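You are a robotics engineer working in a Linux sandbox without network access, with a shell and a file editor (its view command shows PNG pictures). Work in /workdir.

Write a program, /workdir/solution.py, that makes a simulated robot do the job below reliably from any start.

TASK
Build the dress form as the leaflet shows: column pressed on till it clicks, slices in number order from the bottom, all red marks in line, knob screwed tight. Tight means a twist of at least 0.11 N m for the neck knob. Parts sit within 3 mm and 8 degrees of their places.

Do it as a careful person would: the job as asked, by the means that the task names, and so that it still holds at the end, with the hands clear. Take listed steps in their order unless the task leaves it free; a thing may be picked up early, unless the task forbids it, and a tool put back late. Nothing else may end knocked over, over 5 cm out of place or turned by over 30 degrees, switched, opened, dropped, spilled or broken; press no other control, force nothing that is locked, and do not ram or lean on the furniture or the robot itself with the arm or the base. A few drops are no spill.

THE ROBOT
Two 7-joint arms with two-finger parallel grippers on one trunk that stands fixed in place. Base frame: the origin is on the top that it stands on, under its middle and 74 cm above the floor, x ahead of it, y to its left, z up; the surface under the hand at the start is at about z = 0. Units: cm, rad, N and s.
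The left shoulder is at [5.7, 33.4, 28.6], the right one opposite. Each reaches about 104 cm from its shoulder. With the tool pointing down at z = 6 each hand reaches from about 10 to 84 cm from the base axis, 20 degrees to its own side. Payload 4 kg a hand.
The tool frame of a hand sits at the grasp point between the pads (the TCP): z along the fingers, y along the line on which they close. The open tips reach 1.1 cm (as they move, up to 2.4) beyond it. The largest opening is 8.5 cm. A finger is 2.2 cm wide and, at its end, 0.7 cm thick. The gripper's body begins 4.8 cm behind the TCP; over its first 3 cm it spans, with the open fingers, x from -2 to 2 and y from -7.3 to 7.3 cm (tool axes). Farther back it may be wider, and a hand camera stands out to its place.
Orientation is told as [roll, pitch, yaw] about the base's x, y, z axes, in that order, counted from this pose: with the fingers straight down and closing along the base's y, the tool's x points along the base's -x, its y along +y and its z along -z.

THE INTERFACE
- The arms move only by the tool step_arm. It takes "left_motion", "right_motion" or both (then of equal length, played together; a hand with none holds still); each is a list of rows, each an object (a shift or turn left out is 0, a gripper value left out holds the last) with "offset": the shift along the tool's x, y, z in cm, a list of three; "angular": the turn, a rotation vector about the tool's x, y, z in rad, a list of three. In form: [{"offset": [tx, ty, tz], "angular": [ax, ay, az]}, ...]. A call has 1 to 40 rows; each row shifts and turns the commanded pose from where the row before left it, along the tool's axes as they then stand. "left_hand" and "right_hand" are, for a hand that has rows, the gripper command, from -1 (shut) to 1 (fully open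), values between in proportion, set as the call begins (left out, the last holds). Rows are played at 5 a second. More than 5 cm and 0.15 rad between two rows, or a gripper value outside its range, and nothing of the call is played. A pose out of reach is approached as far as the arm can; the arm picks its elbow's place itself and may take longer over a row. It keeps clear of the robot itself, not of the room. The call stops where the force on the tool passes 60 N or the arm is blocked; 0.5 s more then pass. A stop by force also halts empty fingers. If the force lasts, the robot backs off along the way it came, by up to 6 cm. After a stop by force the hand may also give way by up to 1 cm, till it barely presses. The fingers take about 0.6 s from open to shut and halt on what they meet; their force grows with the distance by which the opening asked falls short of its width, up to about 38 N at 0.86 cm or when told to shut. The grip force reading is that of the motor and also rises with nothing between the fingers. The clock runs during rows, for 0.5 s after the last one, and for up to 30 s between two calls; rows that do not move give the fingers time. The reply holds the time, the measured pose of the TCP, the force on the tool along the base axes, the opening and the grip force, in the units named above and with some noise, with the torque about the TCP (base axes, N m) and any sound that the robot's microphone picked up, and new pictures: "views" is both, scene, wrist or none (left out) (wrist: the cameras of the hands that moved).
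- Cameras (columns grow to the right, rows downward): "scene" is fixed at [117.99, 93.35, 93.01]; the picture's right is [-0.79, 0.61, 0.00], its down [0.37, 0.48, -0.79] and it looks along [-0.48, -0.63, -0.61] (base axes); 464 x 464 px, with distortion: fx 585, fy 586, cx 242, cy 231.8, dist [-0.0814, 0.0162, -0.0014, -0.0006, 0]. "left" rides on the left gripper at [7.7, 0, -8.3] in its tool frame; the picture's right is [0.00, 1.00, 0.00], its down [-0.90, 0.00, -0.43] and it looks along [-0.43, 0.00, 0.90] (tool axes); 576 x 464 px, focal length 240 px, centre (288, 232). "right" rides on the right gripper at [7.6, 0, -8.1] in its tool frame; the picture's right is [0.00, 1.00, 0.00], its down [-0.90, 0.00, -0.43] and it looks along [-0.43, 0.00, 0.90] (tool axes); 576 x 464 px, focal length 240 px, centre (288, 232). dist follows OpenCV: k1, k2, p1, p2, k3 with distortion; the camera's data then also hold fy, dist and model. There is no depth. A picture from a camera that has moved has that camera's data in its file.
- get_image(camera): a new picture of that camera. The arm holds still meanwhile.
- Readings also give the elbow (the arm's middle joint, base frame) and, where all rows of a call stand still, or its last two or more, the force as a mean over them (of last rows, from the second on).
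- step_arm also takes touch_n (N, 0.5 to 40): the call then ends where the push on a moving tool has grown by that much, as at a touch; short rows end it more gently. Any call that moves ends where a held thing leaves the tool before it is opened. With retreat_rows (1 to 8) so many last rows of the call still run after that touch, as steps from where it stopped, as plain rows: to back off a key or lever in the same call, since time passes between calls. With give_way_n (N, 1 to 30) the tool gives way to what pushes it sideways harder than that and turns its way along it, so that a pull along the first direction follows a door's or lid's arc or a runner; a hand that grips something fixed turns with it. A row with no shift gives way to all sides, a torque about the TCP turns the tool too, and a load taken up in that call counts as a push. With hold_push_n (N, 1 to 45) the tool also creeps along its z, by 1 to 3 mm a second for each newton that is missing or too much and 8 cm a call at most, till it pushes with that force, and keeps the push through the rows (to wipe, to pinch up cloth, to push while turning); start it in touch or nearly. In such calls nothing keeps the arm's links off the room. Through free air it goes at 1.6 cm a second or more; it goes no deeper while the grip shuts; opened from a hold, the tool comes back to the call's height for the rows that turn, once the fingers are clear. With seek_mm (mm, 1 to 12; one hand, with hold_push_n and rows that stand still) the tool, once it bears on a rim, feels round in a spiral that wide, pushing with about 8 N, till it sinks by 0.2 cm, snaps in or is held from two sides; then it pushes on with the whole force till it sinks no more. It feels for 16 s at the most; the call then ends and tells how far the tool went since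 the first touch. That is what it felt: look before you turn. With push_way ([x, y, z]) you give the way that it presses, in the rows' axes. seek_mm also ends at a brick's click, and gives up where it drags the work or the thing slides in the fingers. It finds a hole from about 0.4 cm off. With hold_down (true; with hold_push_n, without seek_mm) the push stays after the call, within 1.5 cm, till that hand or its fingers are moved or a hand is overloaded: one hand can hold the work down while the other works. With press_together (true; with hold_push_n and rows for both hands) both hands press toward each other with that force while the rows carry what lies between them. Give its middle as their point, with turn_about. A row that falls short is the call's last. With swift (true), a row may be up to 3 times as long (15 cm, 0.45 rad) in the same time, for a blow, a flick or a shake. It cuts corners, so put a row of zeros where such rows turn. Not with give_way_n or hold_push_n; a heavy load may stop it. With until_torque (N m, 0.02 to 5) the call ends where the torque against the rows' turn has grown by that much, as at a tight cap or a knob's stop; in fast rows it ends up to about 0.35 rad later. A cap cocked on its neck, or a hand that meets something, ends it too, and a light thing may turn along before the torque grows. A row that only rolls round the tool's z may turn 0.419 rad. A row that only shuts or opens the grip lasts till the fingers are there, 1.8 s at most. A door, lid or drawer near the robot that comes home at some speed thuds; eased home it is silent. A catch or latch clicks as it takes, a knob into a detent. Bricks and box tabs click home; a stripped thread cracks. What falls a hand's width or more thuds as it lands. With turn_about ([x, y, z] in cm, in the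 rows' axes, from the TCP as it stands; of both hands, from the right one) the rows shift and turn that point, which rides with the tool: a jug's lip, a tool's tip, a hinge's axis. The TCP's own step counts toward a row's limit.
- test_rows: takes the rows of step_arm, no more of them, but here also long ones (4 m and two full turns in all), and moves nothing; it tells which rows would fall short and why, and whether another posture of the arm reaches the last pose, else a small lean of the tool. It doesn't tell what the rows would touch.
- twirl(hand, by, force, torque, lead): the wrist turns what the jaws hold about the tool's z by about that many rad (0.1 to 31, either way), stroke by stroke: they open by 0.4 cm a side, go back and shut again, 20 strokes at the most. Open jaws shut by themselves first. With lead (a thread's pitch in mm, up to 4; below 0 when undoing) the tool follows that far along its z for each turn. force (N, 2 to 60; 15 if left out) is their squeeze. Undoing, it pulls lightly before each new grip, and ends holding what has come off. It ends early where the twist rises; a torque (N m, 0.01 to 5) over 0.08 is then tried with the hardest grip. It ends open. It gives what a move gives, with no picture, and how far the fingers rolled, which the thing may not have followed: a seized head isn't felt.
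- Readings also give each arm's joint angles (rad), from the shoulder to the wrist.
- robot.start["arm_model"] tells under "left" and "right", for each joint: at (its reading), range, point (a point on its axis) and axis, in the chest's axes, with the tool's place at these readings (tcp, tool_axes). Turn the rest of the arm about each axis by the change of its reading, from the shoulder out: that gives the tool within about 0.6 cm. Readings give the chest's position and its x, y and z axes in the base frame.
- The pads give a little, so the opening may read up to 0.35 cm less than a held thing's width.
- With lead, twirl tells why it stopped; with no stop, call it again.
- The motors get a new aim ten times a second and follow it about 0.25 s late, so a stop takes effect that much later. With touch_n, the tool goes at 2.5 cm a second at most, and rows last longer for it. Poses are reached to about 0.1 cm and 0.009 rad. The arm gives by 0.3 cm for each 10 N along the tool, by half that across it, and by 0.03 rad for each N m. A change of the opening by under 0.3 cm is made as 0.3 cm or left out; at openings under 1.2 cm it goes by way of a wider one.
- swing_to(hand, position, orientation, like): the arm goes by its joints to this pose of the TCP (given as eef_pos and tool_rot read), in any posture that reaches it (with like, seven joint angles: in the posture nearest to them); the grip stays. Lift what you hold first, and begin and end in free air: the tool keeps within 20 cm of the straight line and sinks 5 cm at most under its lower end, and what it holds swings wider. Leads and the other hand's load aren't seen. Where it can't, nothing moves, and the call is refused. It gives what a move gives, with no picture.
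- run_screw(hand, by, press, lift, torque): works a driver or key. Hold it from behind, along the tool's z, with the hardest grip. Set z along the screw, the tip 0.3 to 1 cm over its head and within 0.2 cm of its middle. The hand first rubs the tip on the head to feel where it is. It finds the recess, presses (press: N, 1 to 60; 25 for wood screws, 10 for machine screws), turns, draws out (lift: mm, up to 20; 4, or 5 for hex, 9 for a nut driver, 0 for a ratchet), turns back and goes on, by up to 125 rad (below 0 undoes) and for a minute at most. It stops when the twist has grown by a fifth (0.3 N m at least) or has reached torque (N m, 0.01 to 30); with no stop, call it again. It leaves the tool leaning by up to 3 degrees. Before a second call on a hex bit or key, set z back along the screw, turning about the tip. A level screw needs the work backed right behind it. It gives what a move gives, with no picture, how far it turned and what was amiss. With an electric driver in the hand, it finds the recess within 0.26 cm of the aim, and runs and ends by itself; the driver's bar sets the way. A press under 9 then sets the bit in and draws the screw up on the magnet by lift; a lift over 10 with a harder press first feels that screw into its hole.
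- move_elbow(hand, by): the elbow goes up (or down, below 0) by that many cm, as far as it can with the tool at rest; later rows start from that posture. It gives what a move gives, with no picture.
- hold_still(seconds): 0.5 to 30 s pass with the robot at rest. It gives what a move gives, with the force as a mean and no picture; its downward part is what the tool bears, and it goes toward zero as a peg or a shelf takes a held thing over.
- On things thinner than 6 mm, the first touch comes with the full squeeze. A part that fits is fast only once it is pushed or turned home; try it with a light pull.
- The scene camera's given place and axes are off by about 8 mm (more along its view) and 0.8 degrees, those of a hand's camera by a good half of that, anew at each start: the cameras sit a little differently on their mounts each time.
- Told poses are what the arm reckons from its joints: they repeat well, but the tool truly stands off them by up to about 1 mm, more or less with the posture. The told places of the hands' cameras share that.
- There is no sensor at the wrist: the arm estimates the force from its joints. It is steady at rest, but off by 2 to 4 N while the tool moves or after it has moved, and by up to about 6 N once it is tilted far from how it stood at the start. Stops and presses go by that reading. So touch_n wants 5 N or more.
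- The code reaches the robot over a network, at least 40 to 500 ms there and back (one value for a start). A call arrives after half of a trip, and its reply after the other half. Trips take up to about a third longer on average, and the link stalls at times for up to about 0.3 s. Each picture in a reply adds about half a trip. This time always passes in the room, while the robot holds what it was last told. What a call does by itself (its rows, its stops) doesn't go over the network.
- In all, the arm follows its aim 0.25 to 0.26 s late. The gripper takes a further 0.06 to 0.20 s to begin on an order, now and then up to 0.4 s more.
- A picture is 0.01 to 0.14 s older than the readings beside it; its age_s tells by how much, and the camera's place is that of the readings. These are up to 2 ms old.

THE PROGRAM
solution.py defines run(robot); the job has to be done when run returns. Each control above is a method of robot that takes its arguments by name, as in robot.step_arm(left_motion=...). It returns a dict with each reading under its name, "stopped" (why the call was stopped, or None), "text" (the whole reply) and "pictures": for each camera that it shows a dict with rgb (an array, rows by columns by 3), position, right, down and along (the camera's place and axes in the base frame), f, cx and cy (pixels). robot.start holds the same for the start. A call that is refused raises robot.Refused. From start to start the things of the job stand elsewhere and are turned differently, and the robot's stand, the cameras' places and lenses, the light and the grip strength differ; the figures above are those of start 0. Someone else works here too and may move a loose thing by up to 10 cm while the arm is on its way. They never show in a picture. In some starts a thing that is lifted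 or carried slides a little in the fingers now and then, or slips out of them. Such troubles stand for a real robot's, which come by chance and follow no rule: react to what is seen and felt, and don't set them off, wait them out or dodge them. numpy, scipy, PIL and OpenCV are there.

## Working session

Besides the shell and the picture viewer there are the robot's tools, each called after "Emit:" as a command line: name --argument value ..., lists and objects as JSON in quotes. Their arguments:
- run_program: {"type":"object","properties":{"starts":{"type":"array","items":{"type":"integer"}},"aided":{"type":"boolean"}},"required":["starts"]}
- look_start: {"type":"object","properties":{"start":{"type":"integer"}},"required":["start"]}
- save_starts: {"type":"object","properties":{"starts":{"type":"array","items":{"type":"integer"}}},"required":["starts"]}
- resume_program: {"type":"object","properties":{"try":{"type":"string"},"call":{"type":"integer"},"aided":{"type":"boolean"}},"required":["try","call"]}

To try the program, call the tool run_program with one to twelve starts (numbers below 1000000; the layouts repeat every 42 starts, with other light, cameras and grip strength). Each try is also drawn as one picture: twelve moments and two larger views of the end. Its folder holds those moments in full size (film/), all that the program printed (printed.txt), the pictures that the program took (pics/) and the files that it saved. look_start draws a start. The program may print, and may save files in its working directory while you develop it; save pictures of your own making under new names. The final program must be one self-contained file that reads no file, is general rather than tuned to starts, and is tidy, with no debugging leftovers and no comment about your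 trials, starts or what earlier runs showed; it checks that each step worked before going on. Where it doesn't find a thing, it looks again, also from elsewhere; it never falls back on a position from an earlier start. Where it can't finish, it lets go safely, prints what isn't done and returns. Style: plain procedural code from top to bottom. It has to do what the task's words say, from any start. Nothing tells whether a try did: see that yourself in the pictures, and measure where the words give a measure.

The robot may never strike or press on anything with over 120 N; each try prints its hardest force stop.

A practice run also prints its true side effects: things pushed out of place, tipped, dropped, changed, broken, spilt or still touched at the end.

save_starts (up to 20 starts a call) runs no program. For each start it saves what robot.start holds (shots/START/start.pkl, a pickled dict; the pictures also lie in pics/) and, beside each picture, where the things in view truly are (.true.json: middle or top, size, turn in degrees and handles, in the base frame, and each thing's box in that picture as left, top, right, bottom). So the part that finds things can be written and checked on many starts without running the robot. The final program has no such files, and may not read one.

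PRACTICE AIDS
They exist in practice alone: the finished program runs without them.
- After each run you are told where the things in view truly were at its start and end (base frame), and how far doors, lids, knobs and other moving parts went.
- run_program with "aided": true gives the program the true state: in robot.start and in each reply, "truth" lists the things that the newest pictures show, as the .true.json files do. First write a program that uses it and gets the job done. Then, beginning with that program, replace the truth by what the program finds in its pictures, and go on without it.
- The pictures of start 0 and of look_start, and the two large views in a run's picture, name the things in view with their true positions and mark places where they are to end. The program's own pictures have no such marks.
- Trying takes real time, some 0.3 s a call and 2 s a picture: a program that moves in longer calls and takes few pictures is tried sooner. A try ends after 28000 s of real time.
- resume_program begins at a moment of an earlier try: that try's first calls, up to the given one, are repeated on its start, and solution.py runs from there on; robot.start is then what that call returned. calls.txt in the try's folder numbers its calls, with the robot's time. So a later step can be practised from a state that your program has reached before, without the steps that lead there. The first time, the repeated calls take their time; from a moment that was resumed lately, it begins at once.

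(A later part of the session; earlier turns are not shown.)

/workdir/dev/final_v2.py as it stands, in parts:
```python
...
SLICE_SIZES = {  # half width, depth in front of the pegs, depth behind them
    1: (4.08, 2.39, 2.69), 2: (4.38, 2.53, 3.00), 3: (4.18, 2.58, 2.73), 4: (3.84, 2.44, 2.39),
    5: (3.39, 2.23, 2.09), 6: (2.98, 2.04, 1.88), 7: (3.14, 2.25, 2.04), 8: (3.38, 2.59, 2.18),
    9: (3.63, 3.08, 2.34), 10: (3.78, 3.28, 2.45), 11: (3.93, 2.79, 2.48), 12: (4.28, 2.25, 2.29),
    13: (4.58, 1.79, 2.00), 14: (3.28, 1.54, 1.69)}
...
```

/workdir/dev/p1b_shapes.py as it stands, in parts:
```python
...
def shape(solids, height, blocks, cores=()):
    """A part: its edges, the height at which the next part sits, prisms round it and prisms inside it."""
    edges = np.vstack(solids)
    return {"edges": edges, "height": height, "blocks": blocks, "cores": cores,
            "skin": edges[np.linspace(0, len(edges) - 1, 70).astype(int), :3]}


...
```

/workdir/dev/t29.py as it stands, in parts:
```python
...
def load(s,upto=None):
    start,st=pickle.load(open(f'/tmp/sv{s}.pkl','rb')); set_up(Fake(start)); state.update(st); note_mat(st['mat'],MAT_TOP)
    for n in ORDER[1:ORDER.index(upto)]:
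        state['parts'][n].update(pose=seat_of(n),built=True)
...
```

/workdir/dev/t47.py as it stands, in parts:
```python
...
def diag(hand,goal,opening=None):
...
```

View /tmp/m79.png

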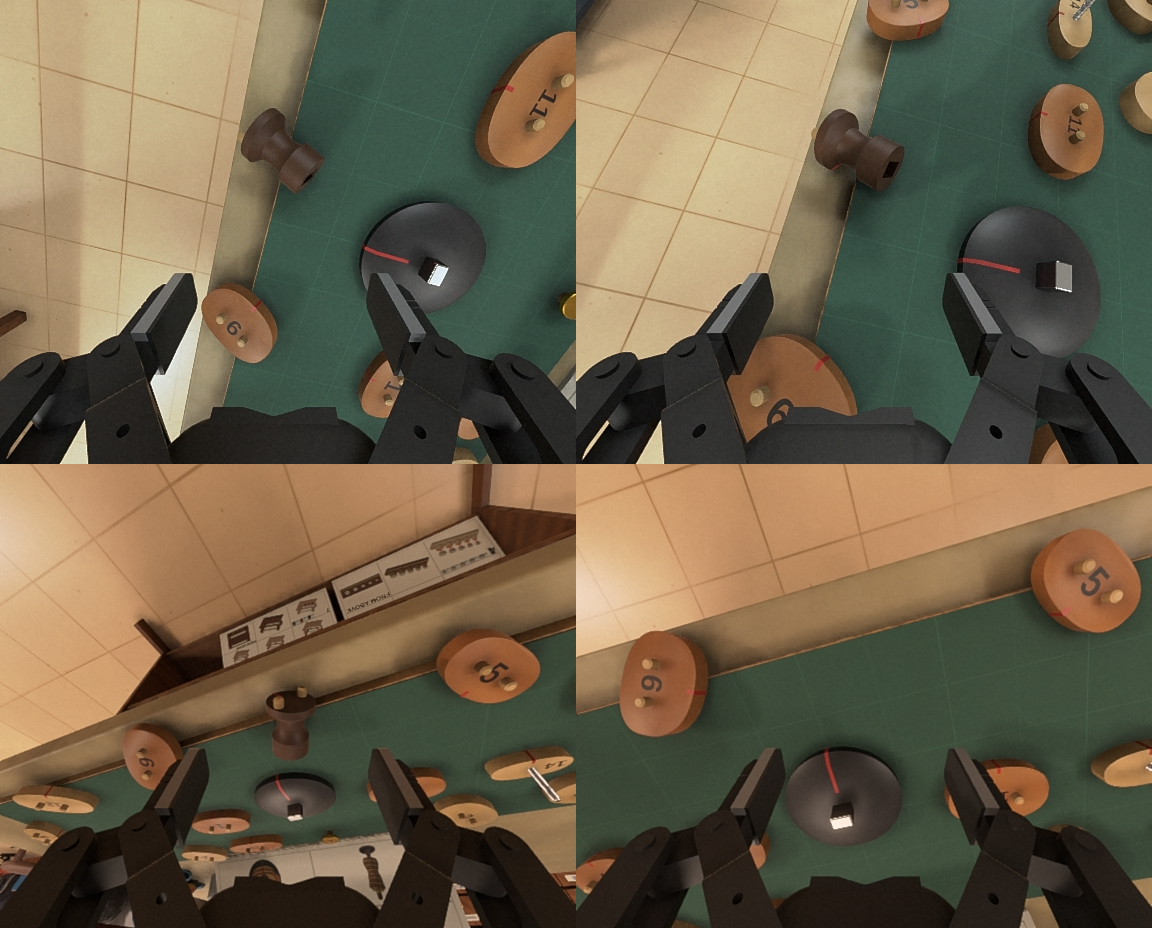

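```bash
cd /workdir; cat > solution.py <<'EOF'
import numpy as np
from scipy.spatial.transform import Rotation
def run(robot):
    def said(r): return " / ".join(l for l in r["text"].splitlines() if not l.startswith(("right_","chest")))
    print(said(robot.start))
    r=robot.get_image(camera="left"); robot.get_image(camera="scene")
    R=Rotation.from_euler("xyz",robot.start["left_tool_rot"]).as_matrix()@np.diag([-1,1,-1.])
    print(R.round(2))
    up=R.T@[0,0,1.]
    for by in (0.7,1.0,1.8,3.5):
        r=robot.step_arm(left_motion=[{"offset":(up*by).tolist()}],views="wrist"); print(said(r)); print([ (t.get('name'),t.get('middle')) for t in r.get('truth',[]) if 'column' in str(t)])
EOF
```

```text
(no output)
```

Emit:
resume_program --try "025_start79" --call 47

```text
start 79: the program ran to its end; ended at 125 s after 6 calls; force stops 0; side effects: df column is still touched; picture: runs/026_start79/film.png
truly, at the start (base frame, cm): form foot middle [49.1, 2.5, 2.7], turned 135.0 degrees; form slice middle [38.6, 9.2, 2.2], turned 129.0 degrees; form slice middle [53.7, -19.3, 2.2], turned -104.0 degrees; form slice middle [74.8, -12.4, 2.2], turned 34.0 degrees; form slice middle [23.5, 9.4, 2.2], turned -82.0 degrees; form slice middle [71.0, -2.6, 2.2], turned -98.0 degrees; form slice middle [24.6, 33.4, 2.2], turned 18.0 degrees; form slice middle [30.8, 17.5, 2.2], turned 142.0 degrees; form slice middle [80.4, -25.9, 1.8], turned 81.0 degrees; form slice middle [51.6, 18.3, 2.1], turned 17.0 degrees; form slice middle [63.4, -26.5, 2.2], turned 119.0 degrees; form slice middle [56.1, -7.8, 2.2], turned 129.0 degrees; form slice middle [38.0, 29.2, 2.2], turned 101.0 degrees; form slice middle [31.7, 2.3, 2.2], turned 132.0 degrees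; form slice middle [64.0, -16.0, 3.4], turned 135.0 degrees; form neck middle [88.8, -19.1, 1.1], turned -151.0 degrees
truly, at the end (base frame, cm): form foot middle [49.1, 2.5, 2.7], turned 135.0 degrees; form slice middle [38.6, 9.2, 2.2], turned 129.0 degrees; form slice middle [53.7, -19.3, 2.2], turned -104.0 degrees; form slice middle [74.8, -12.4, 2.2], turned 34.0 degrees; form slice middle [23.5, 9.4, 2.2], turned -82.0 degrees; form slice middle [71.0, -2.6, 2.2], turned -98.0 degrees; form slice middle [24.6, 33.4, 2.2], turned 18.0 degrees; form slice middle [30.8, 17.5, 2.2], turned 142.0 degrees; form slice middle [80.4, -25.9, 1.8], turned 81.0 degrees; form slice middle [51.6, 18.3, 2.1], turned 17.0 degrees; form slice middle [63.4, -26.5, 2.2], turned 119.0 degrees; form slice middle [56.1, -7.8, 2.2], turned 129.0 degrees; form slice middle [38.0, 29.2, 2.2], turned 101.0 degrees; form slice middle [31.7, 2.3, 2.2], turned 132.0 degrees; form slice middle [64.0, -16.0, 3.4], turned 135.0 degrees; neck plate middle [39.5, -7.2, 2.3], turned 135.0 degrees
t: 120.3 / left_eef_pos: [63.82, 8.44, 3.32] / left_tool_rot: [-0.012, -0.272, -2.777] / left_ft_force: [0.8, -0.4, 2.3] / left_mean force: [0.96, -0.34, 1.62] / left_torque: [0.07, 0.23, 0.06] / left_grip_width: 3.8 / left_grip_force: 33.9 / left_joint angles: [0.241, 1.236, -0.288, 0.67, 0.099, 1.463, -0.752] / left_elbow: [44.71, 24.09, 42.61] / left joints allow a turn about the tool's z of: [4.014, -2.443]
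[[ 0.9   0.35 -0.26]
 [ 0.34 -0.94 -0.08]
 [-0.27 -0.01 -0.96]]
t: 121.3 / left_eef_pos: [63.75, 8.52, 3.91] / left_tool_rot: [-0.012, -0.271, -2.777] / left_ft_force: [1.0, -0.3, -1.8] / left_torque: [0.06, 0.05, -0.04] / left_grip_width: 3.8 / left_grip_force: 33.9 / left_joint angles: [0.241, 1.227, -0.286, 0.674, 0.099, 1.47, -0.754] / left_elbow: [44.51, 24.1, 43.01] / left joints allow a turn about the tool's z of: [4.014, -2.443]
[]
t: 122.8 / left_eef_pos: [63.76, 8.5, 4.95] / left_tool_rot: [-0.01, -0.269, -2.777] / left_ft_force: [-0.4, -0.6, -1.3] / left_torque: [-0.11, -0.08, 0.0] / left_grip_width: 3.8 / left_grip_force: 34.3 / left_joint angles: [0.241, 1.213, -0.286, 0.67, 0.096, 1.485, -0.754] / left_elbow: [44.28, 24.19, 43.51] / left joints allow a turn about the tool's z of: [4.014, -2.443]
[]
t: 123.8 / left_eef_pos: [63.77, 8.44, 6.74] / left_tool_rot: [-0.012, -0.269, -2.777] / left_ft_force: [1.2, 0.0, -0.1] / left_torque: [-0.12, 0.13, 0.07] / left_grip_width: 3.8 / left_grip_force: 33.9 / left_joint angles: [0.244, 1.194, -0.286, 0.651, 0.093, 1.522, -0.757] / left_elbow: [44.0, 24.09, 44.21] / left joints allow a turn about the tool's z of: [4.014, -2.443]
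[]
t: 124.6 / left_eef_pos: [63.69, 8.52, 10.15] / left_tool_rot: [-0.012, -0.269, -2.777] / left_ft_force: [-0.1, -0.4, -2.1] / left_torque: [-0.02, 0.12, 0.12] / left_grip_width: 3.8 / left_grip_force: 33.9 / left_joint angles: [0.248, 1.159, -0.286, 0.618, 0.086, 1.588, -0.763] / left_elbow: [43.5, 24.1, 45.6] / left joints allow a turn about the tool's z of: [4.014, -2.443]
[]
```

```bash
cd /workdir; cat > solution.py <<'EOF'
def run(robot):
    def said(r): return " / ".join(l for l in r["text"].splitlines() if not l.startswith(("right_","chest")))
    print(said(robot.start))
    for k in range(5):
        robot.get_image(camera="left"); print(said(robot.get_image(camera="scene")))
EOF
python3 - <<'EOF'
import cv2,numpy as np,glob
f=sorted(glob.glob('/workdir/runs/026_start79/pics/*left.png')); print(f)
a=[cv2.imread(x) for x in f][-5:]
cv2.imwrite('/tmp/m79.png',np.hstack([a[0],a[-1]]))
EOF
```

```text
['/workdir/runs/026_start79/pics/062_left.png', '/workdir/runs/026_start79/pics/064_left.png', '/workdir/runs/026_start79/pics/065_left.png', '/workdir/runs/026_start79/pics/066_left.png', '/workdir/runs/026_start79/pics/067_left.png']
```

Emit:
resume_program --try "025_start79" --call 48

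```text
start 79: the program ran to its end; ended at 123 s after 10 calls; force stops 0; side effects: df column is still touched; picture: runs/027_start79/film.png
truly, at the start (base frame, cm): form foot middle [49.1, 2.5, 2.7], turned 135.0 degrees; form slice middle [38.6, 9.2, 2.2], turned 129.0 degrees; form slice middle [53.7, -19.3, 2.2], turned -104.0 degrees; form slice middle [74.8, -12.4, 2.2], turned 34.0 degrees; form slice middle [23.5, 9.4, 2.2], turned -82.0 degrees; form slice middle [71.0, -2.6, 2.2], turned -98.0 degrees; form slice middle [24.6, 33.4, 2.2], turned 18.0 degrees; form slice middle [30.8, 17.5, 2.2], turned 142.0 degrees; form slice middle [80.4, -25.9, 1.8], turned 81.0 degrees; form slice middle [51.6, 18.3, 2.1], turned 17.0 degrees; form slice middle [63.4, -26.5, 2.2], turned 119.0 degrees; form slice middle [56.1, -7.8, 2.2], turned 129.0 degrees; form slice middle [38.0, 29.2, 2.2], turned 101.0 degrees; form slice middle [31.7, 2.3, 2.2], turned 132.0 degrees; form slice middle [64.0, -16.0, 3.4], turned 135.0 degrees; form neck middle [88.8, -19.1, 1.1], turned -151.0 degrees
truly, at the end (base frame, cm): form foot middle [49.1, 2.5, 2.7], turned 135.0 degrees; form slice middle [38.6, 9.2, 2.2], turned 129.0 degrees; form slice middle [53.7, -19.3, 2.2], turned -104.0 degrees; form slice middle [74.8, -12.4, 2.2], turned 34.0 degrees; form slice middle [23.5, 9.4, 2.2], turned -82.0 degrees; form slice middle [71.0, -2.6, 2.2], turned -98.0 degrees; form slice middle [24.6, 33.4, 2.2], turned 18.0 degrees; form slice middle [30.8, 17.5, 2.2], turned 142.0 degrees; form slice middle [80.4, -25.9, 1.8], turned 81.0 degrees; form slice middle [51.6, 18.3, 2.1], turned 17.0 degrees; form slice middle [63.4, -26.5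, 2.2], turned 119.0 degrees; form slice middle [56.1, -7.8, 2.2], turned 129.0 degrees; form slice middle [38.0, 29.2, 2.2], turned 101.0 degrees; form slice middle [31.7, 2.3, 2.2], turned 132.0 degrees; form slice middle [64.0, -16.0, 3.4], turned 135.0 degrees; neck plate middle [39.5, -7.2, 2.3], turned 135.0 degrees
t: 121.7 / left_eef_pos: [63.79, 8.48, 10.29] / left_tool_rot: [-0.012, -0.271, -2.777] / left_ft_force: [1.0, 0.2, -1.4] / left_torque: [-0.05, 0.09, 0.0] / left_grip_width: 3.8 / left_grip_force: 34.1 / left_joint angles: [0.248, 1.162, -0.284, 0.606, 0.086, 1.599, -0.761] / left_elbow: [43.5, 24.11, 45.5] / left joints allow a turn about the tool's z of: [4.014, -2.443]
taken
taken
taken
taken
taken
```

```bash
cd /workdir; cp dev/final_v2.py solution.py; ls runs/027_start79/pics
```

```text
064_left.json
064_left.png
065_scene.json
065_scene.png
066_left.json
066_left.png
067_scene.json
067_scene.png
068_left.json
068_left.png
069_scene.json
069_scene.png
070_left.json
070_left.png
071_scene.json
071_scene.png
072_left.json
072_left.png
073_scene.json
073_scene.png
```

View /tmp/m79.png

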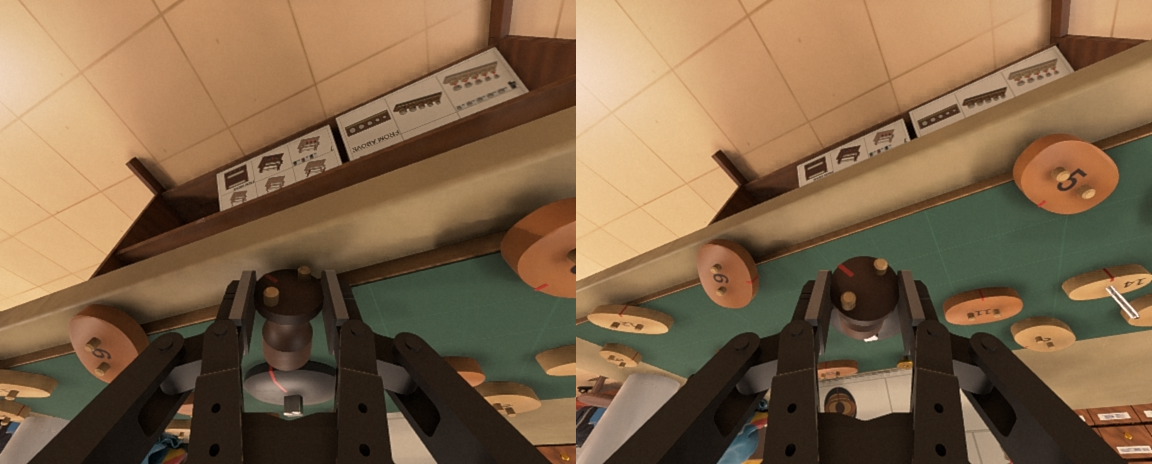

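```bash
cd /workdir; python3 - <<'EOF'
import cv2,numpy as np,glob
a=[cv2.imread('runs/027_start79/pics/064_left.png'),cv2.imread('runs/027_start79/pics/072_left.png')]
b=[cv2.resize(cv2.imread(f),(576,464)) for f in ('runs/025_start79/film/05_119s.png','runs/025_start79/film/06_134s.png')]
cv2.imwrite('/tmp/m79.png',np.vstack([np.hstack(a),np.hstack(b)]))
EOF
cat runs/027_start79/calls.txt | sed -n 44,52p; grep -h "left the tool\|LOST" runs/0*/printed.txt | cut -c1-330 | head -30; grep -c hold_still runs/02[35]_*/calls.txt
```

```text
44 115.8 s get_image
45 116.9 s step_arm
46 118.7 s step_arm
47 120.3 s step_arm
48 121.7 s step_arm
49 121.7 s get_image
50 121.8 s get_image
51 122.0 s get_image
52 122.1 s get_image
 932.9    stopped stopped in row 4 (right hand): the held thing left the tool; the commanded pose is now the measured one
1015.9    left the tool right hand out of reach, approached as far as the arm can: row 15 (row 15: joint 7 at its end (1 is at the shoulder); short by 0.0 cm and 0.105 rad) / stopped in row 16 (right hand): the held thing left the tool; the commanded pose is now the measured one 0.0
1017.7    LOST knob [43.72 11.57 22.12 yaw -179.9 tilt 10.4] 
 715.0    left the tool heard: thud / stopped in row 6 (right hand): the held thing left the tool; the commanded pose is now the measured one 0.0
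 716.5    LOST collar [29.98 2.17 18.62 yaw -0.6 tilt 0.4] 
 785.2    left the tool heard: thud / stopped in row 4 (right hand): the held thing left the tool; the commanded pose is now the measured one 0.0
 786.8    LOST collar [36.59 2.42 20.61 yaw -90.4 tilt 0.3] 
 291.9    left the tool stopped in row 3 (left hand): the held thing left the tool; the commanded pose is now the measured one 0.0
 231.9    left the tool stopped in row 4 (right hand): the held thing left the tool; the commanded pose is now the measured one 4.45
 233.5    LOST slice 2 [39.34 -6.66 8.21 yaw -176.3 tilt 0.2] 
 273.9    left the tool hardest press of base, trunk or arm so far: 49 N / stopped in row 4 (left hand): the held thing left the tool; the commanded pose is now the measured one 2.75
 275.8    LOST slice 2 [39.21 -5.24 8.17 yaw 96.9 tilt 0.2] hardest press of base, trunk or arm so far: 49 N
 418.5    left the tool stopped in row 4 (right hand): the held thing left the tool; the commanded pose is now the measured one 0.96
 420.1    LOST slice 8 [84.84 -20.14 8.10 yaw -22.8 tilt 19.5] 
 646.6    left the tool heard: thud / stopped in row 9 (right hand): the held thing left the tool; the commanded pose is now the measured one 0.0
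 648.2    LOST slice 14 [50.28 -15.05 18.82 yaw 136.0 tilt 0.1] 
 263.4    left the tool stopped in row 4 (left hand): the held thing left the tool; the commanded pose is now the measured one 0.44
 265.3    LOST slice 1 [50.65 6.65 11.01 yaw 92.7 tilt 0.1] 
 408.3    left the tool stopped in row 17 (left hand): the held thing left the tool; the commanded pose is now the measured one 0.0
 409.9    LOST slice 6 [46.70 18.83 15.41 yaw 64.3 tilt 9.6] 
 299.2    left the tool stopped in row 4 (right hand): the held thing left the tool; the commanded pose is now the measured one 0.0
 300.8    LOST slice 3 [66.92 -3.67 10.02 yaw 65.3 tilt 0.4] 
 489.4    left the tool stopped in row 4 (right hand): the held thing left the tool; the commanded pose is now the measured one 3.67
 491.0    LOST slice 8 [49.85 -33.74 8.24 yaw -166.9 tilt 1.0] 
 736.0    left the tool heard: thud / stopped in row 9 (right hand): the held thing left the tool; the commanded pose is now the measured one 0.0
 737.5    LOST slice 14 [58.79 -15.95 14.95 yaw 148.5 tilt 14.9] 
 261.1    left the tool stopped in row 4 (right hand): the held thing left the tool; the commanded pose is now the measured one 3.12
 262.7    LOST slice 2 [39.32 -5.22 8.26 yaw 97.0 tilt 0.3] 
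 827.2    left the tool heard: thud / stopped in row 15 (left hand): the held thing left the tool; the commanded pose is now the measured one 0.0
 828.9    LOST knob [39.51 20.83 22.28 yaw -89.0 tilt 59.3] 
runs/023_start30/calls.txt:0
runs/023_start31/calls.txt:0
runs/023_start32/calls.txt:0
runs/023_start33/calls.txt:0
runs/023_start34/calls.txt:0
runs/023_start35/calls.txt:0
runs/023_start36/calls.txt:0
runs/023_start37/calls.txt:1
runs/023_start38/calls.txt:0
runs/023_start39/calls.txt:0
runs/023_start40/calls.txt:0
runs/023_start41/calls.txt:0
runs/025_start1056/calls.txt:0
runs/025_start1167/calls.txt:1
runs/025_start1278/calls.txt:0
runs/025_start1389/calls.txt:1
runs/025_start1500/calls.txt:0
runs/025_start501/calls.txt:1
runs/025_start612/calls.txt:1
runs/025_start723/calls.txt:0
runs/025_start73/calls.txt:0
runs/025_start79/calls.txt:1
runs/025_start834/calls.txt:0
runs/025_start945/calls.txt:0
```

View /tmp/m79.png

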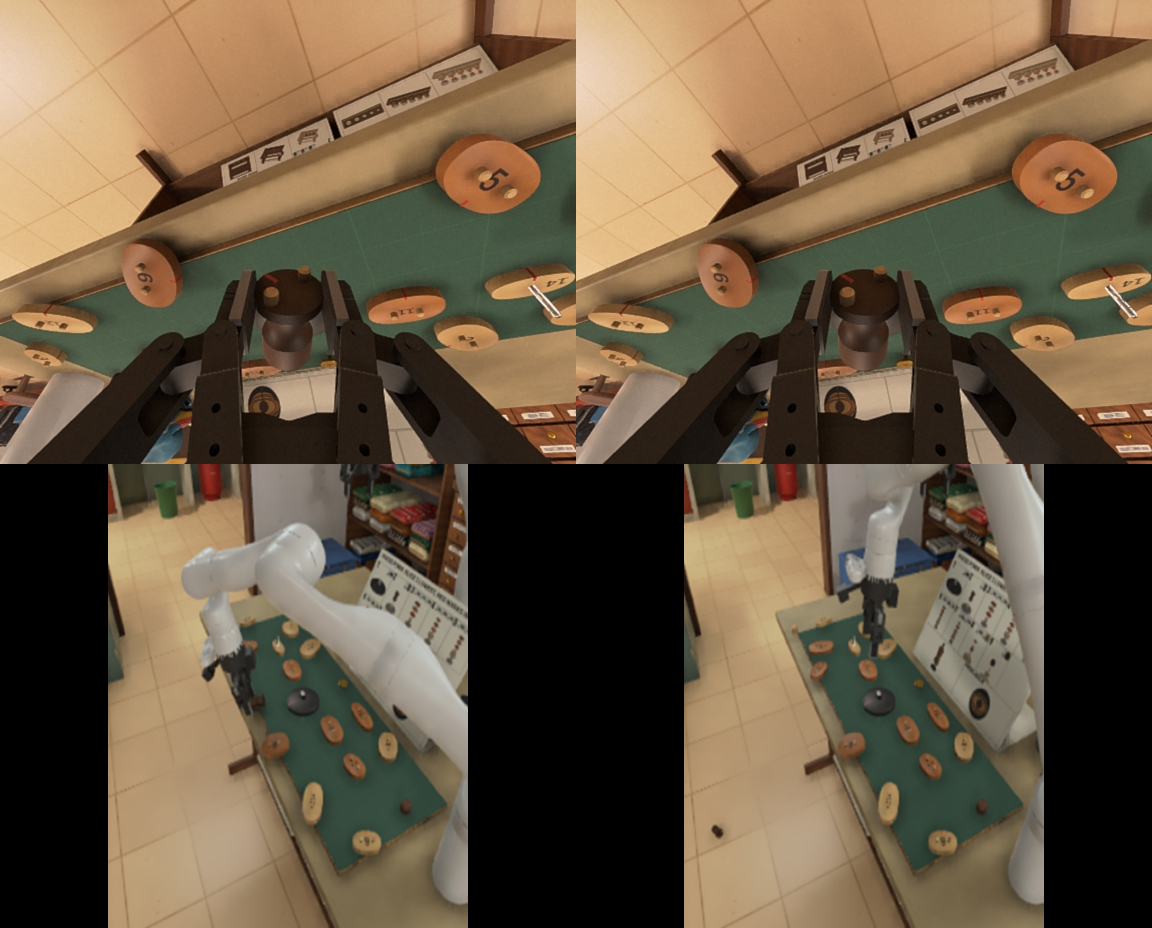

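```bash
cd /workdir; python3 - <<'EOF'
import cv2,numpy as np,glob
S=[73,501,612,723,834,945,1056,1167,1278,1389,1500]
tiles=[];ends=[]
for s in S:
    f=sorted(x for x in glob.glob(f'runs/025_start{s}/pics/*.png') if 'scene' not in x)[-1]
    im=cv2.imread(f)[90:390,138:438].copy(); cv2.putText(im,str(s),(5,22),0,0.8,(0,255,255),2); tiles.append(im)
    e=cv2.imread(sorted(glob.glob(f'runs/025_start{s}/film/*.png'))[-1]); 
    h,w=e.shape[:2]; e=cv2.resize(e[int(h*.2):int(h*.7),int(w*.28):int(w*.78)],(300,300),interpolation=cv2.INTER_CUBIC); cv2.putText(e,str(s),(5,22),0,0.8,(0,255,255),2); ends.append(e)
for T,n in ((tiles,'a'),(ends,'b')):
    T=T+[np.zeros_like(T[0])]
    cv2.imwrite(f'/tmp/end_{n}.png',np.vstack([np.hstack(T[k:k+4]) for k in (0,4,8)]))
EOF
grep -B3 -A1 hold_still runs/025_start{501,612,1167,1389}/calls.txt | cut -d/ -f2-
```

```text
025_start501/calls.txt-243 473.2 s step_arm
025_start501/calls.txt-244 474.7 s step_arm
025_start501/calls.txt-245 476.4 s step_arm
025_start501/calls.txt:246 478.1 s hold_still
025_start501/calls.txt-247 480.1 s step_arm
--
025_start612/calls.txt-389 720.4 s step_arm
025_start612/calls.txt-390 722.0 s step_arm
025_start612/calls.txt-391 725.6 s step_arm
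025_start612/calls.txt:392 727.2 s hold_still
025_start612/calls.txt-393 729.4 s step_arm
--
025_start1167/calls.txt-388 852.5 s step_arm
025_start1167/calls.txt-389 854.4 s step_arm
025_start1167/calls.txt-390 856.3 s step_arm
025_start1167/calls.txt:391 858.2 s hold_still
025_start1167/calls.txt-392 860.2 s step_arm
--
025_start1389/calls.txt-344 618.9 s step_arm
025_start1389/calls.txt-345 620.4 s step_arm
025_start1389/calls.txt-346 622.1 s step_arm
025_start1389/calls.txt:347 623.6 s hold_still
025_start1389/calls.txt-348 625.7 s step_arm
```

View /tmp/end_a.png

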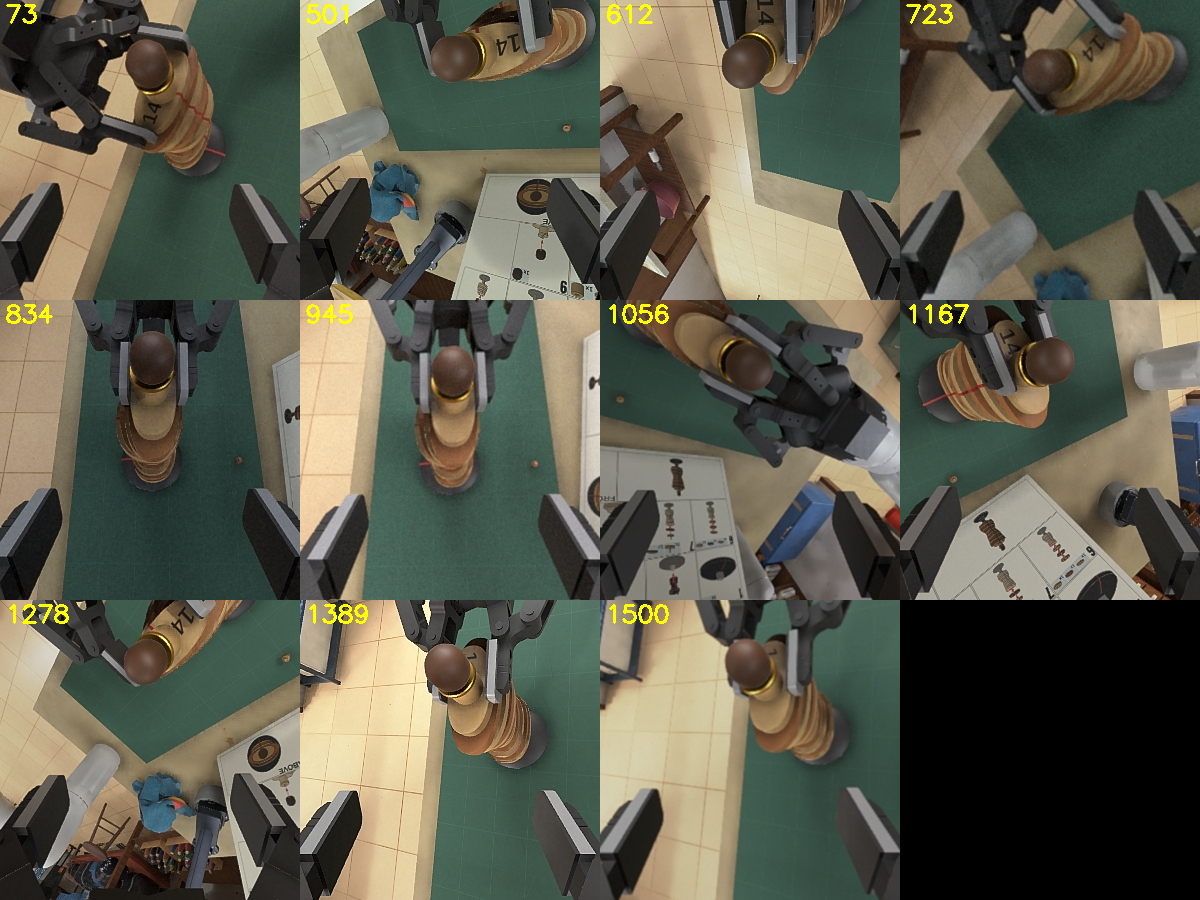

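View /tmp/end_b.png

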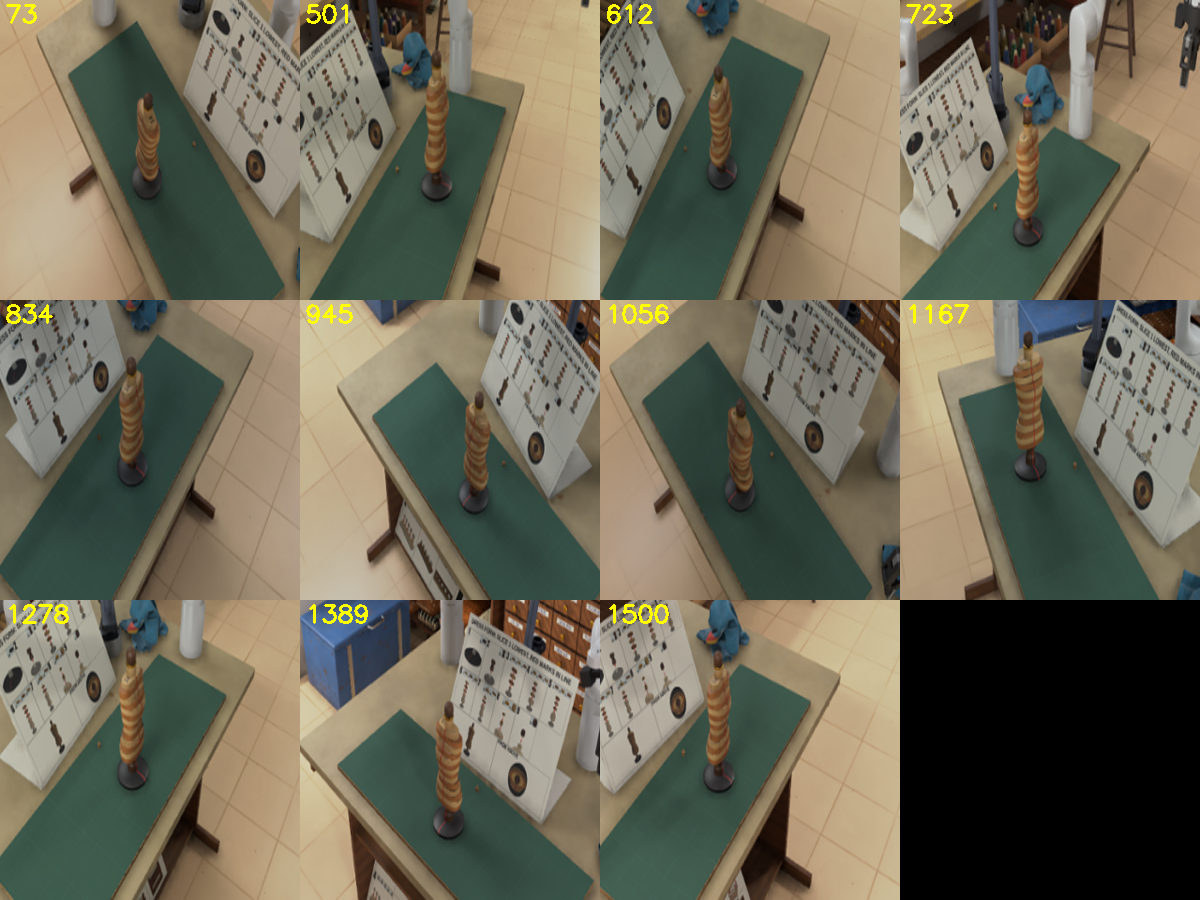

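View /workdir/runs/025_start1167/film.png

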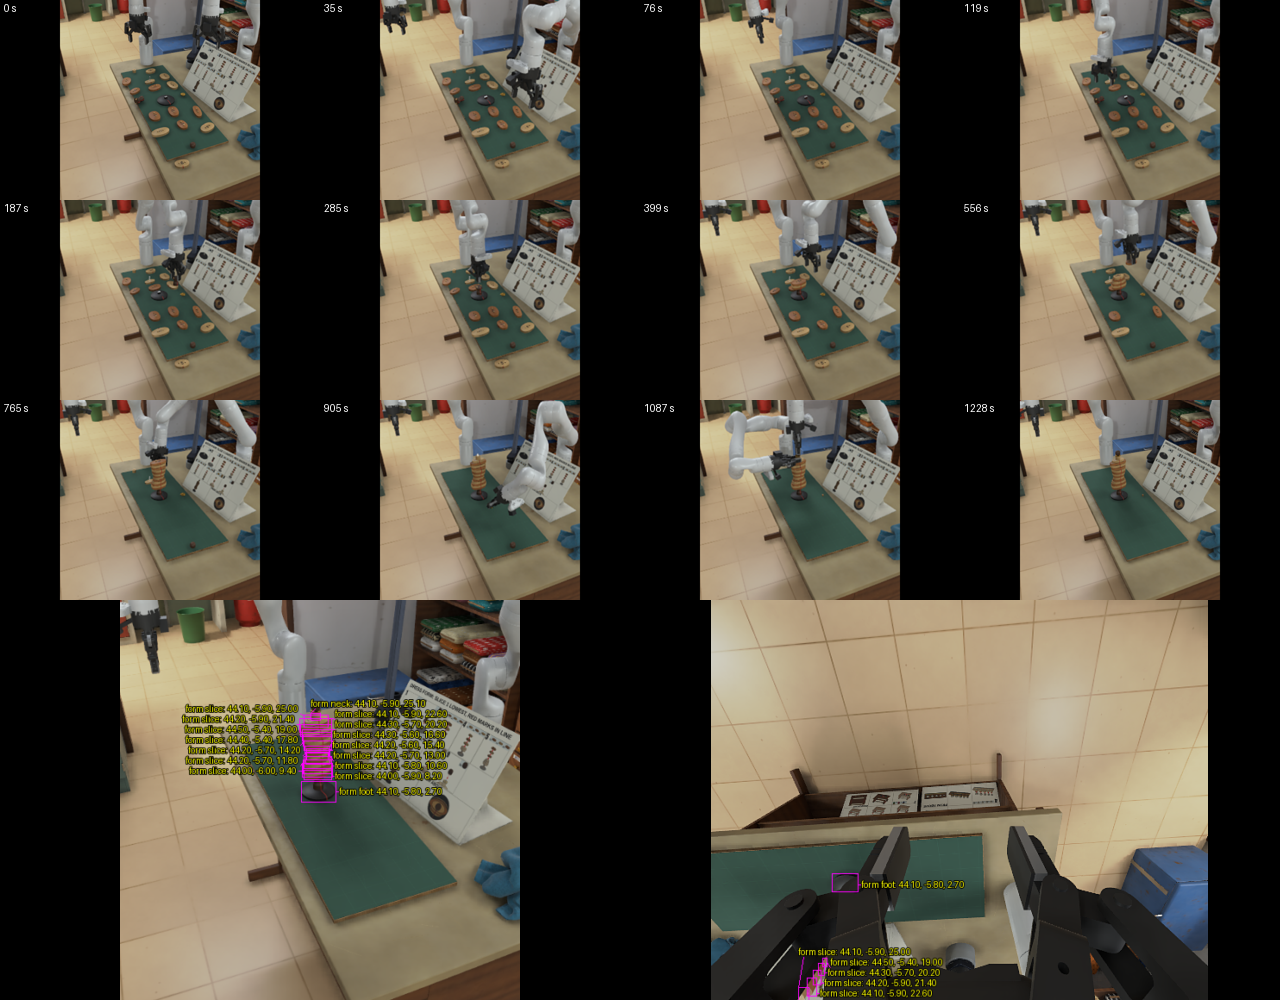

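```bash
cd /workdir; awk '$2>100 && $2<290' runs/025_start1167/calls.txt | tr '\n' ';'; python3 - <<'EOF'
import cv2,numpy as np,glob,json
calls=[l.split() for l in open('runs/025_start1167/calls.txt')]
t=[float(c[1]) for c in calls if c[3]=='get_image']
F=sorted(f for f in glob.glob('runs/025_start1167/pics/*.png') if not f.split('/')[-1].startswith('000'))
print(len(t),len(F))
tiles=[]
for tt,f in zip(t,F):
    if 100<tt<260:
        im=cv2.resize(cv2.imread(f),(384,309)); c=json.load(open(f[:-4]+'.json'))
        for p,col in (((47.0,-0.4,2.7),(0,255,255)),((44.1,-5.8,2.7),(255,0,255))):
            d=np.array(p)-c['position']; z=d@c['along']
            if z>1: cv2.circle(im,(int((c['cx']+c['f']*(d@c['right'])/z)/1.5),int((c['cy']+c['f']*(d@c['down'])/z)/1.5)),5,col,2)
        cv2.putText(im,'%.0f s'%tt,(5,22),0,0.7,(0,255,255),2); tiles.append(im); print(tt,f[-14:],np.round(c['position'],1))
tiles=tiles[:12]+[np.zeros_like(tiles[0])]*(12-len(tiles[:12]))
cv2.imwrite('/tmp/m.png',np.vstack([np.hstack(tiles[k:k+4]) for k in (0,4,8)]))
EOF
```

```text
36 100.4 s get_image;37 119.1 s step_arm;38 119.5 s get_image;39 122.0 s step_arm;40 122.4 s get_image;41 128.1 s step_arm;42 128.5 s get_image;43 130.1 s step_arm;44 132.3 s step_arm;45 134.2 s step_arm;46 135.9 s step_arm;47 156.2 s step_arm;48 156.6 s get_image;49 158.2 s step_arm;50 160.7 s step_arm;51 162.8 s step_arm;52 164.7 s step_arm;53 167.6 s step_arm;54 167.9 s get_image;55 171.2 s step_arm;56 171.6 s get_image;57 177.1 s step_arm;58 177.5 s get_image;59 179.0 s step_arm;60 181.1 s step_arm;61 183.0 s step_arm;62 184.8 s step_arm;63 187.2 s step_arm;64 187.6 s get_image;65 211.4 s step_arm;66 211.8 s get_image;67 213.2 s step_arm;68 215.7 s step_arm;69 217.4 s step_arm;70 219.1 s step_arm;71 222.0 s step_arm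;72 222.4 s get_image;73 225.6 s step_arm;74 226.0 s get_image;75 228.8 s step_arm;76 229.2 s get_image;77 231.4 s step_arm;78 231.8 s get_image;79 234.1 s step_arm;80 234.5 s get_image;81 238.2 s step_arm;82 238.6 s get_image;83 241.9 s step_arm;84 242.3 s get_image;85 246.2 s step_arm;86 246.7 s get_image;87 249.6 s step_arm;88 249.9 s get_image;89 254.8 s step_arm;90 255.2 s get_image;91 256.7 s step_arm;92 258.8 s step_arm;93 260.7 s step_arm;94 262.5 s step_arm;95 264.8 s step_arm;96 265.3 s get_image;97 267.4 s step_arm;98 269.6 s step_arm;99 277.4 s step_arm;100 279.3 s step_arm;101 281.0 s step_arm;102 285.1 s step_arm;103 286.4 s step_arm;104 288.8 s step_arm;117 117
100.4 /049_right.png [50.7 -1.8 25. ]
119.5 /052_right.png [ 53.8 -13.1  20. ]
122.4 /054_right.png [53.8 -4.7 16.6]
128.5 /057_right.png [ 70.1 -17.8  12.3]
156.6 /065_right.png [ 46.8 -11.6  22.5]
167.9 /072_right.png [ 48.3 -14.2  20.6]
171.6 /074_right.png [54.  -8.2 17.2]
177.5 /077_right.png [ 53.8 -19.5  21.2]
187.6 /084_right.png [46.8 -0.4 22.1]
211.8 /087_right.png [ 55.8 -16.2  20.2]
222.4 /093_right.png [47.  -0.4 19.1]
226.0 /096_right.png [55.4 -0.5 15.7]
229.2 /098_right.png [49.6  3.9 28. ]
231.8 /100_right.png [42.1 -0.5 28. ]
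234.5 /102_right.png [49.6 -4.7 28.1]
238.6 /105_right.png [44.2 -5.8 19. ]
242.3 /107_right.png [50.1  0.  15.7]
246.7 /109_right.png [ 48.1 -14.4  20.4]
249.9 /111_right.png [ 54.1 -20.2  17.1]
255.2 /114_right.png [ 53.6 -19.9  21. ]
```

View /tmp/m.png

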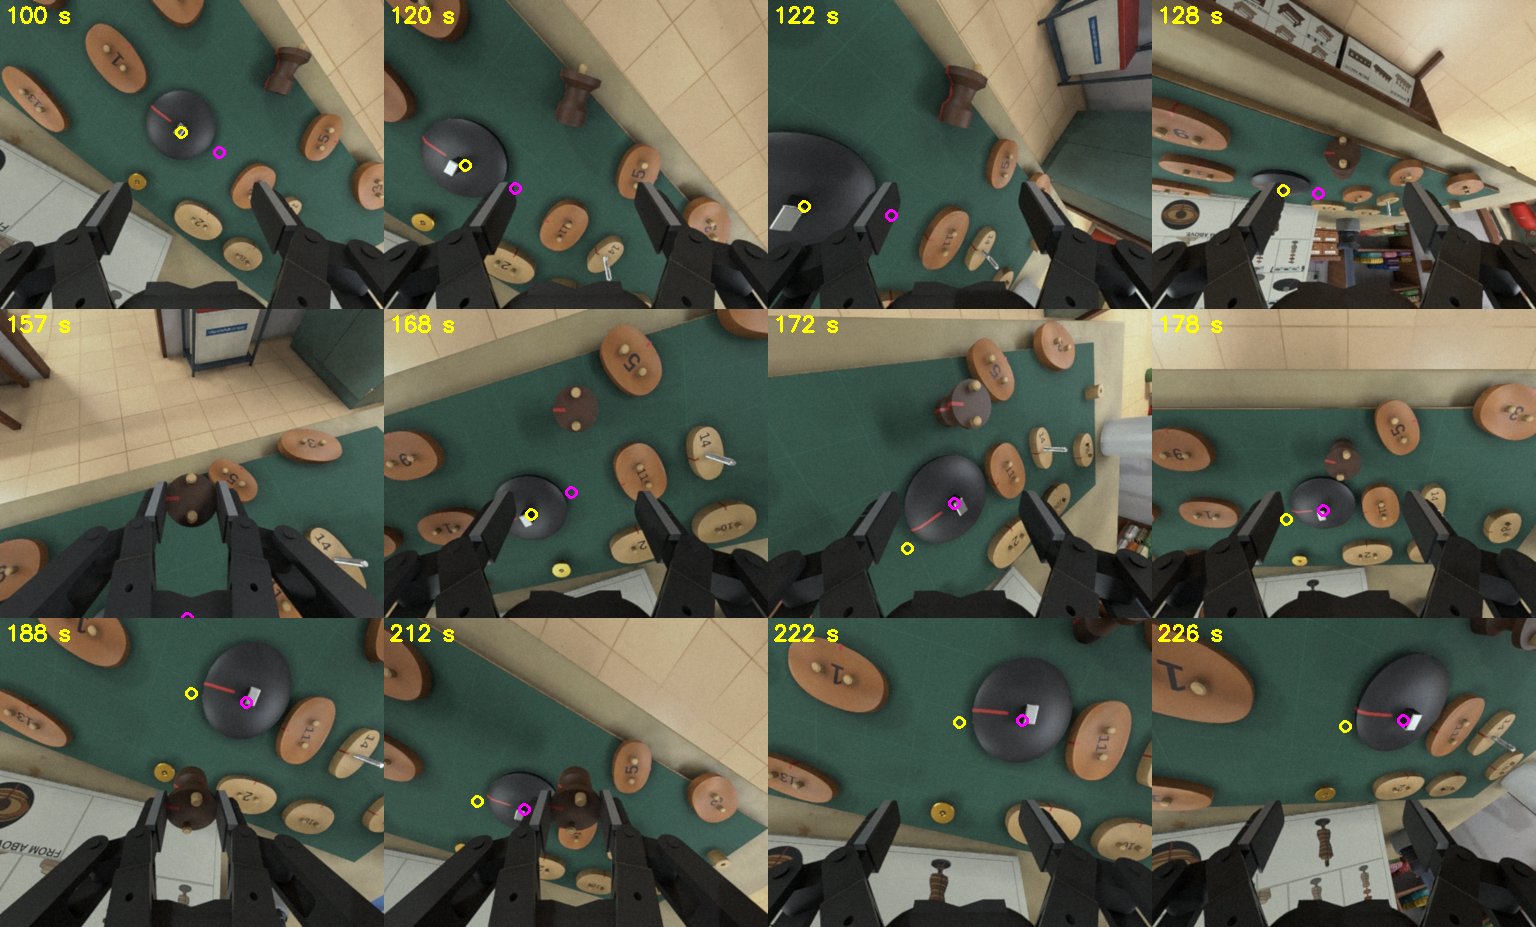

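```bash
cd /workdir; cat > /tmp/meas.py <<'EOF'
import numpy as np,math,sys
sys.dont_write_bytecode=True
sys.path.insert(0,'/workdir'); from solution import SLICE_SIZES
D={73:"50.4 -7.3 -136;50.5 -7.4 -137;50.6 -7.5 -137;50.5 -7.3 -137;50.4 -7.3 -137;50.3 -7.2 -137;50.3 -7.2 -138;50.3 -7.2 -137;50.2 -7.2 -138;50.1 -7.0 -138;50.1 -7.0 -138;50.3 -7.2 -138;50.5 -7.3 -138;50.6 -7.3 -138;50.6 -7.3 -138;50.5 -7.2 0",
501:"45.6 6.0 135;45.5 5.9 135;45.5 5.8 135;45.6 5.9 135;45.6 6.0 135;45.7 6.0 135;45.7 6.1 135;45.6 6.1 135;45.7 6.2 134;45.8 6.3 135;45.9 6.3 135;45.7 6.1 134;45.6 6.0 134;45.5 6.0 134;45.5 6.0 134;45.6 6.1 0",
612:"56.5 2.0 90;56.4 2.0 91;56.3 2.0 91;56.5 2.0 91;56.6 2.0 91;56.7 1.9 91;56.7 1.9 91;56.7 1.9 91;56.8 1.9 91;57.0 1.9 91;57.0 2.0 90;56.8 2.0 90;56.6 1.9 90;56.5 1.9 90;56.5 1.9 90;56.6 1.9 0",
723:"45.6 6.0 135;45.5 5.9 136;45.5 5.9 136;45.5 6.0 136;45.6 6.0 136;45.6 6.0 136;45.6 6.0 136;45.6 6.0 136;45.7 6.1 136;45.7 6.2 136;45.8 6.3 136;45.6 6.1 136;45.5 6.0 136;45.5 5.9 136;45.5 6.0 136;45.5 6.1 0",
834:"56.5 2.0 90;56.4 2.0 90;56.3 2.0 90;56.5 2.1 90;56.6 2.1 90;56.6 2.1 90;56.6 2.2 90;56.6 2.2 90;56.7 2.2 91;56.9 2.2 90;56.9 2.2 90;56.6 2.1 90;56.5 2.1 90;56.4 2.1 90;56.5 2.1 90;56.6 2.1 0",
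945:"51.5 7.0 90;51.4 7.0 91;51.2 7.0 91;51.4 7.0 91;51.5 6.9 91;51.6 6.9 91;51.6 6.9 91;51.6 6.9 91;51.7 6.9 91;51.9 6.9 91;51.9 6.9 91;51.6 6.9 91;51.4 6.9 91;51.3 6.8 91;51.4 6.8 91;51.4 6.8 0",
1056:"51.5 7.0 90;51.4 7.0 90;51.3 7.0 90;51.5 7.0 90;51.6 7.0 90;51.7 7.0 90;51.7 6.9 90;51.7 7.0 91;51.8 7.0 90;52.0 7.0 90;52.1 7.0 90;51.8 7.0 90;51.6 7.0 90;51.5 7.0 90;51.5 7.0 90;51.6 6.9 0",
1167:"44.1 -5.8 145;44.0 -5.9 145;44.0 -6.0 145;44.1 -5.8 145;44.2 -5.7 144;44.2 -5.7 145;44.2 -5.7 145;44.2 -5.6 144;44.3 -5.6 145;44.4 -5.4 145;44.5 -5.4 145;44.3 -5.7 145;44.2 -5.9 144;44.1 -5.9 144;44.1 -5.9 145;44.1 -5.9 0",
1278:"49.1 2.5 135;49.0 2.4 136;49.0 2.4 136;49.0 2.5 136;49.1 2.6 136;49.2 2.6 136;49.2 2.6 136;49.2 2.7 136;49.3 2.7 136;49.4 2.9 136;49.4 2.9 136;49.2 2.7 137;49.1 2.5 137;49.0 2.4 137;49.1 2.4 137;49.2 2.5 0",
1389:"56.5 12.0 90;56.4 12.0 90;56.3 12.0 90;56.4 12.0 90;56.5 12.0 89;56.6 12.0 89;56.6 12.0 89;56.7 11.9 89;56.7 11.9 89;56.9 11.9 89;56.9 11.9 89;56.6 11.9 89;56.5 11.9 89;56.4 11.9 90;56.4 11.9 90;56.5 11.9 0",
1500:"56.5 2.0 90;56.4 2.0 91;56.3 2.1 91;56.5 2.1 91;56.6 2.0 91;56.6 2.0 91;56.6 2.0 91;56.7 2.0 90;56.8 2.0 90;56.9 2.0 91;57.0 2.0 91;56.7 2.0 91;56.5 2.0 91;56.5 2.1 91;56.5 2.0 91;56.7 2.0 0"}
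for s,t in D.items():
    A=np.array([r.split() for r in t.split(';')],float); a=math.radians(A[0,2]); y=np.array([-math.sin(a),math.cos(a)])
    off=np.array([(b-f)/2 for _,f,b in SLICE_SIZES.values()]+[0])
    e=np.linalg.norm(A[1:,:2]-A[0,:2]-off[:,None]*y,axis=1)*10
    print(s,'worst %.1f mm, %.0f deg'%(e.max(),np.abs(A[1:15,2]-A[0,2]).max()))
EOF
python3 /tmp/meas.py; cmp solution.py dev/final_v2.py && cmp solution.py runs/025_start1500/solution.py && echo "solution.py is the file that was tried"; grep -n -i 'print(\|open(\|pickle\|debug\|trace\|truth\|trial\|earlier\|sleep\|^import\|^from' solution.py; grep -n 'slice_shape\|[^_]label\b' solution.py
```

```text
73 worst 1.6 mm, 2 deg
501 worst 1.0 mm, 1 deg
612 worst 1.6 mm, 1 deg
723 worst 1.7 mm, 1 deg
834 worst 2.0 mm, 1 deg
945 worst 2.2 mm, 1 deg
1056 worst 1.9 mm, 1 deg
1167 worst 1.7 mm, 1 deg
1278 worst 1.4 mm, 2 deg
1389 worst 1.4 mm, 1 deg
1500 worst 2.0 mm, 1 deg
solution.py is the file that was tried
8:import math
9:from itertools import product
11:import cv2
12:import numpy as np
13:from scipy import linalg, ndimage
14:from scipy.spatial.transform import Rotation
735:TRIALS = np.random.default_rng(1).normal(size=(1500, 6))
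870:    trials = np.r_[np.zeros((1, 6)), TRIALS @ spread.T]
871:    score = np.zeros(len(trials))
877:        moves = trials @ slope.T
882:    return nudged(frame, trials[np.argmax(score * (1 - 0.01 * np.r_[0, np.sum(TRIALS ** 2, axis=1)]))])
2177:    print("Not in place: " + ", ".join(missing()) if missing() else "The dress form is built and its knob is tight.")
162:def slice_shape(number):
183:SHAPES = {name: slice_shape(number) for name, number in zip(SLICES, SLICE_SIZES)}
220:def label(number):
231:LABELS = {name: label(number) for name, number in zip(SLICES, SLICE_SIZES)}
```

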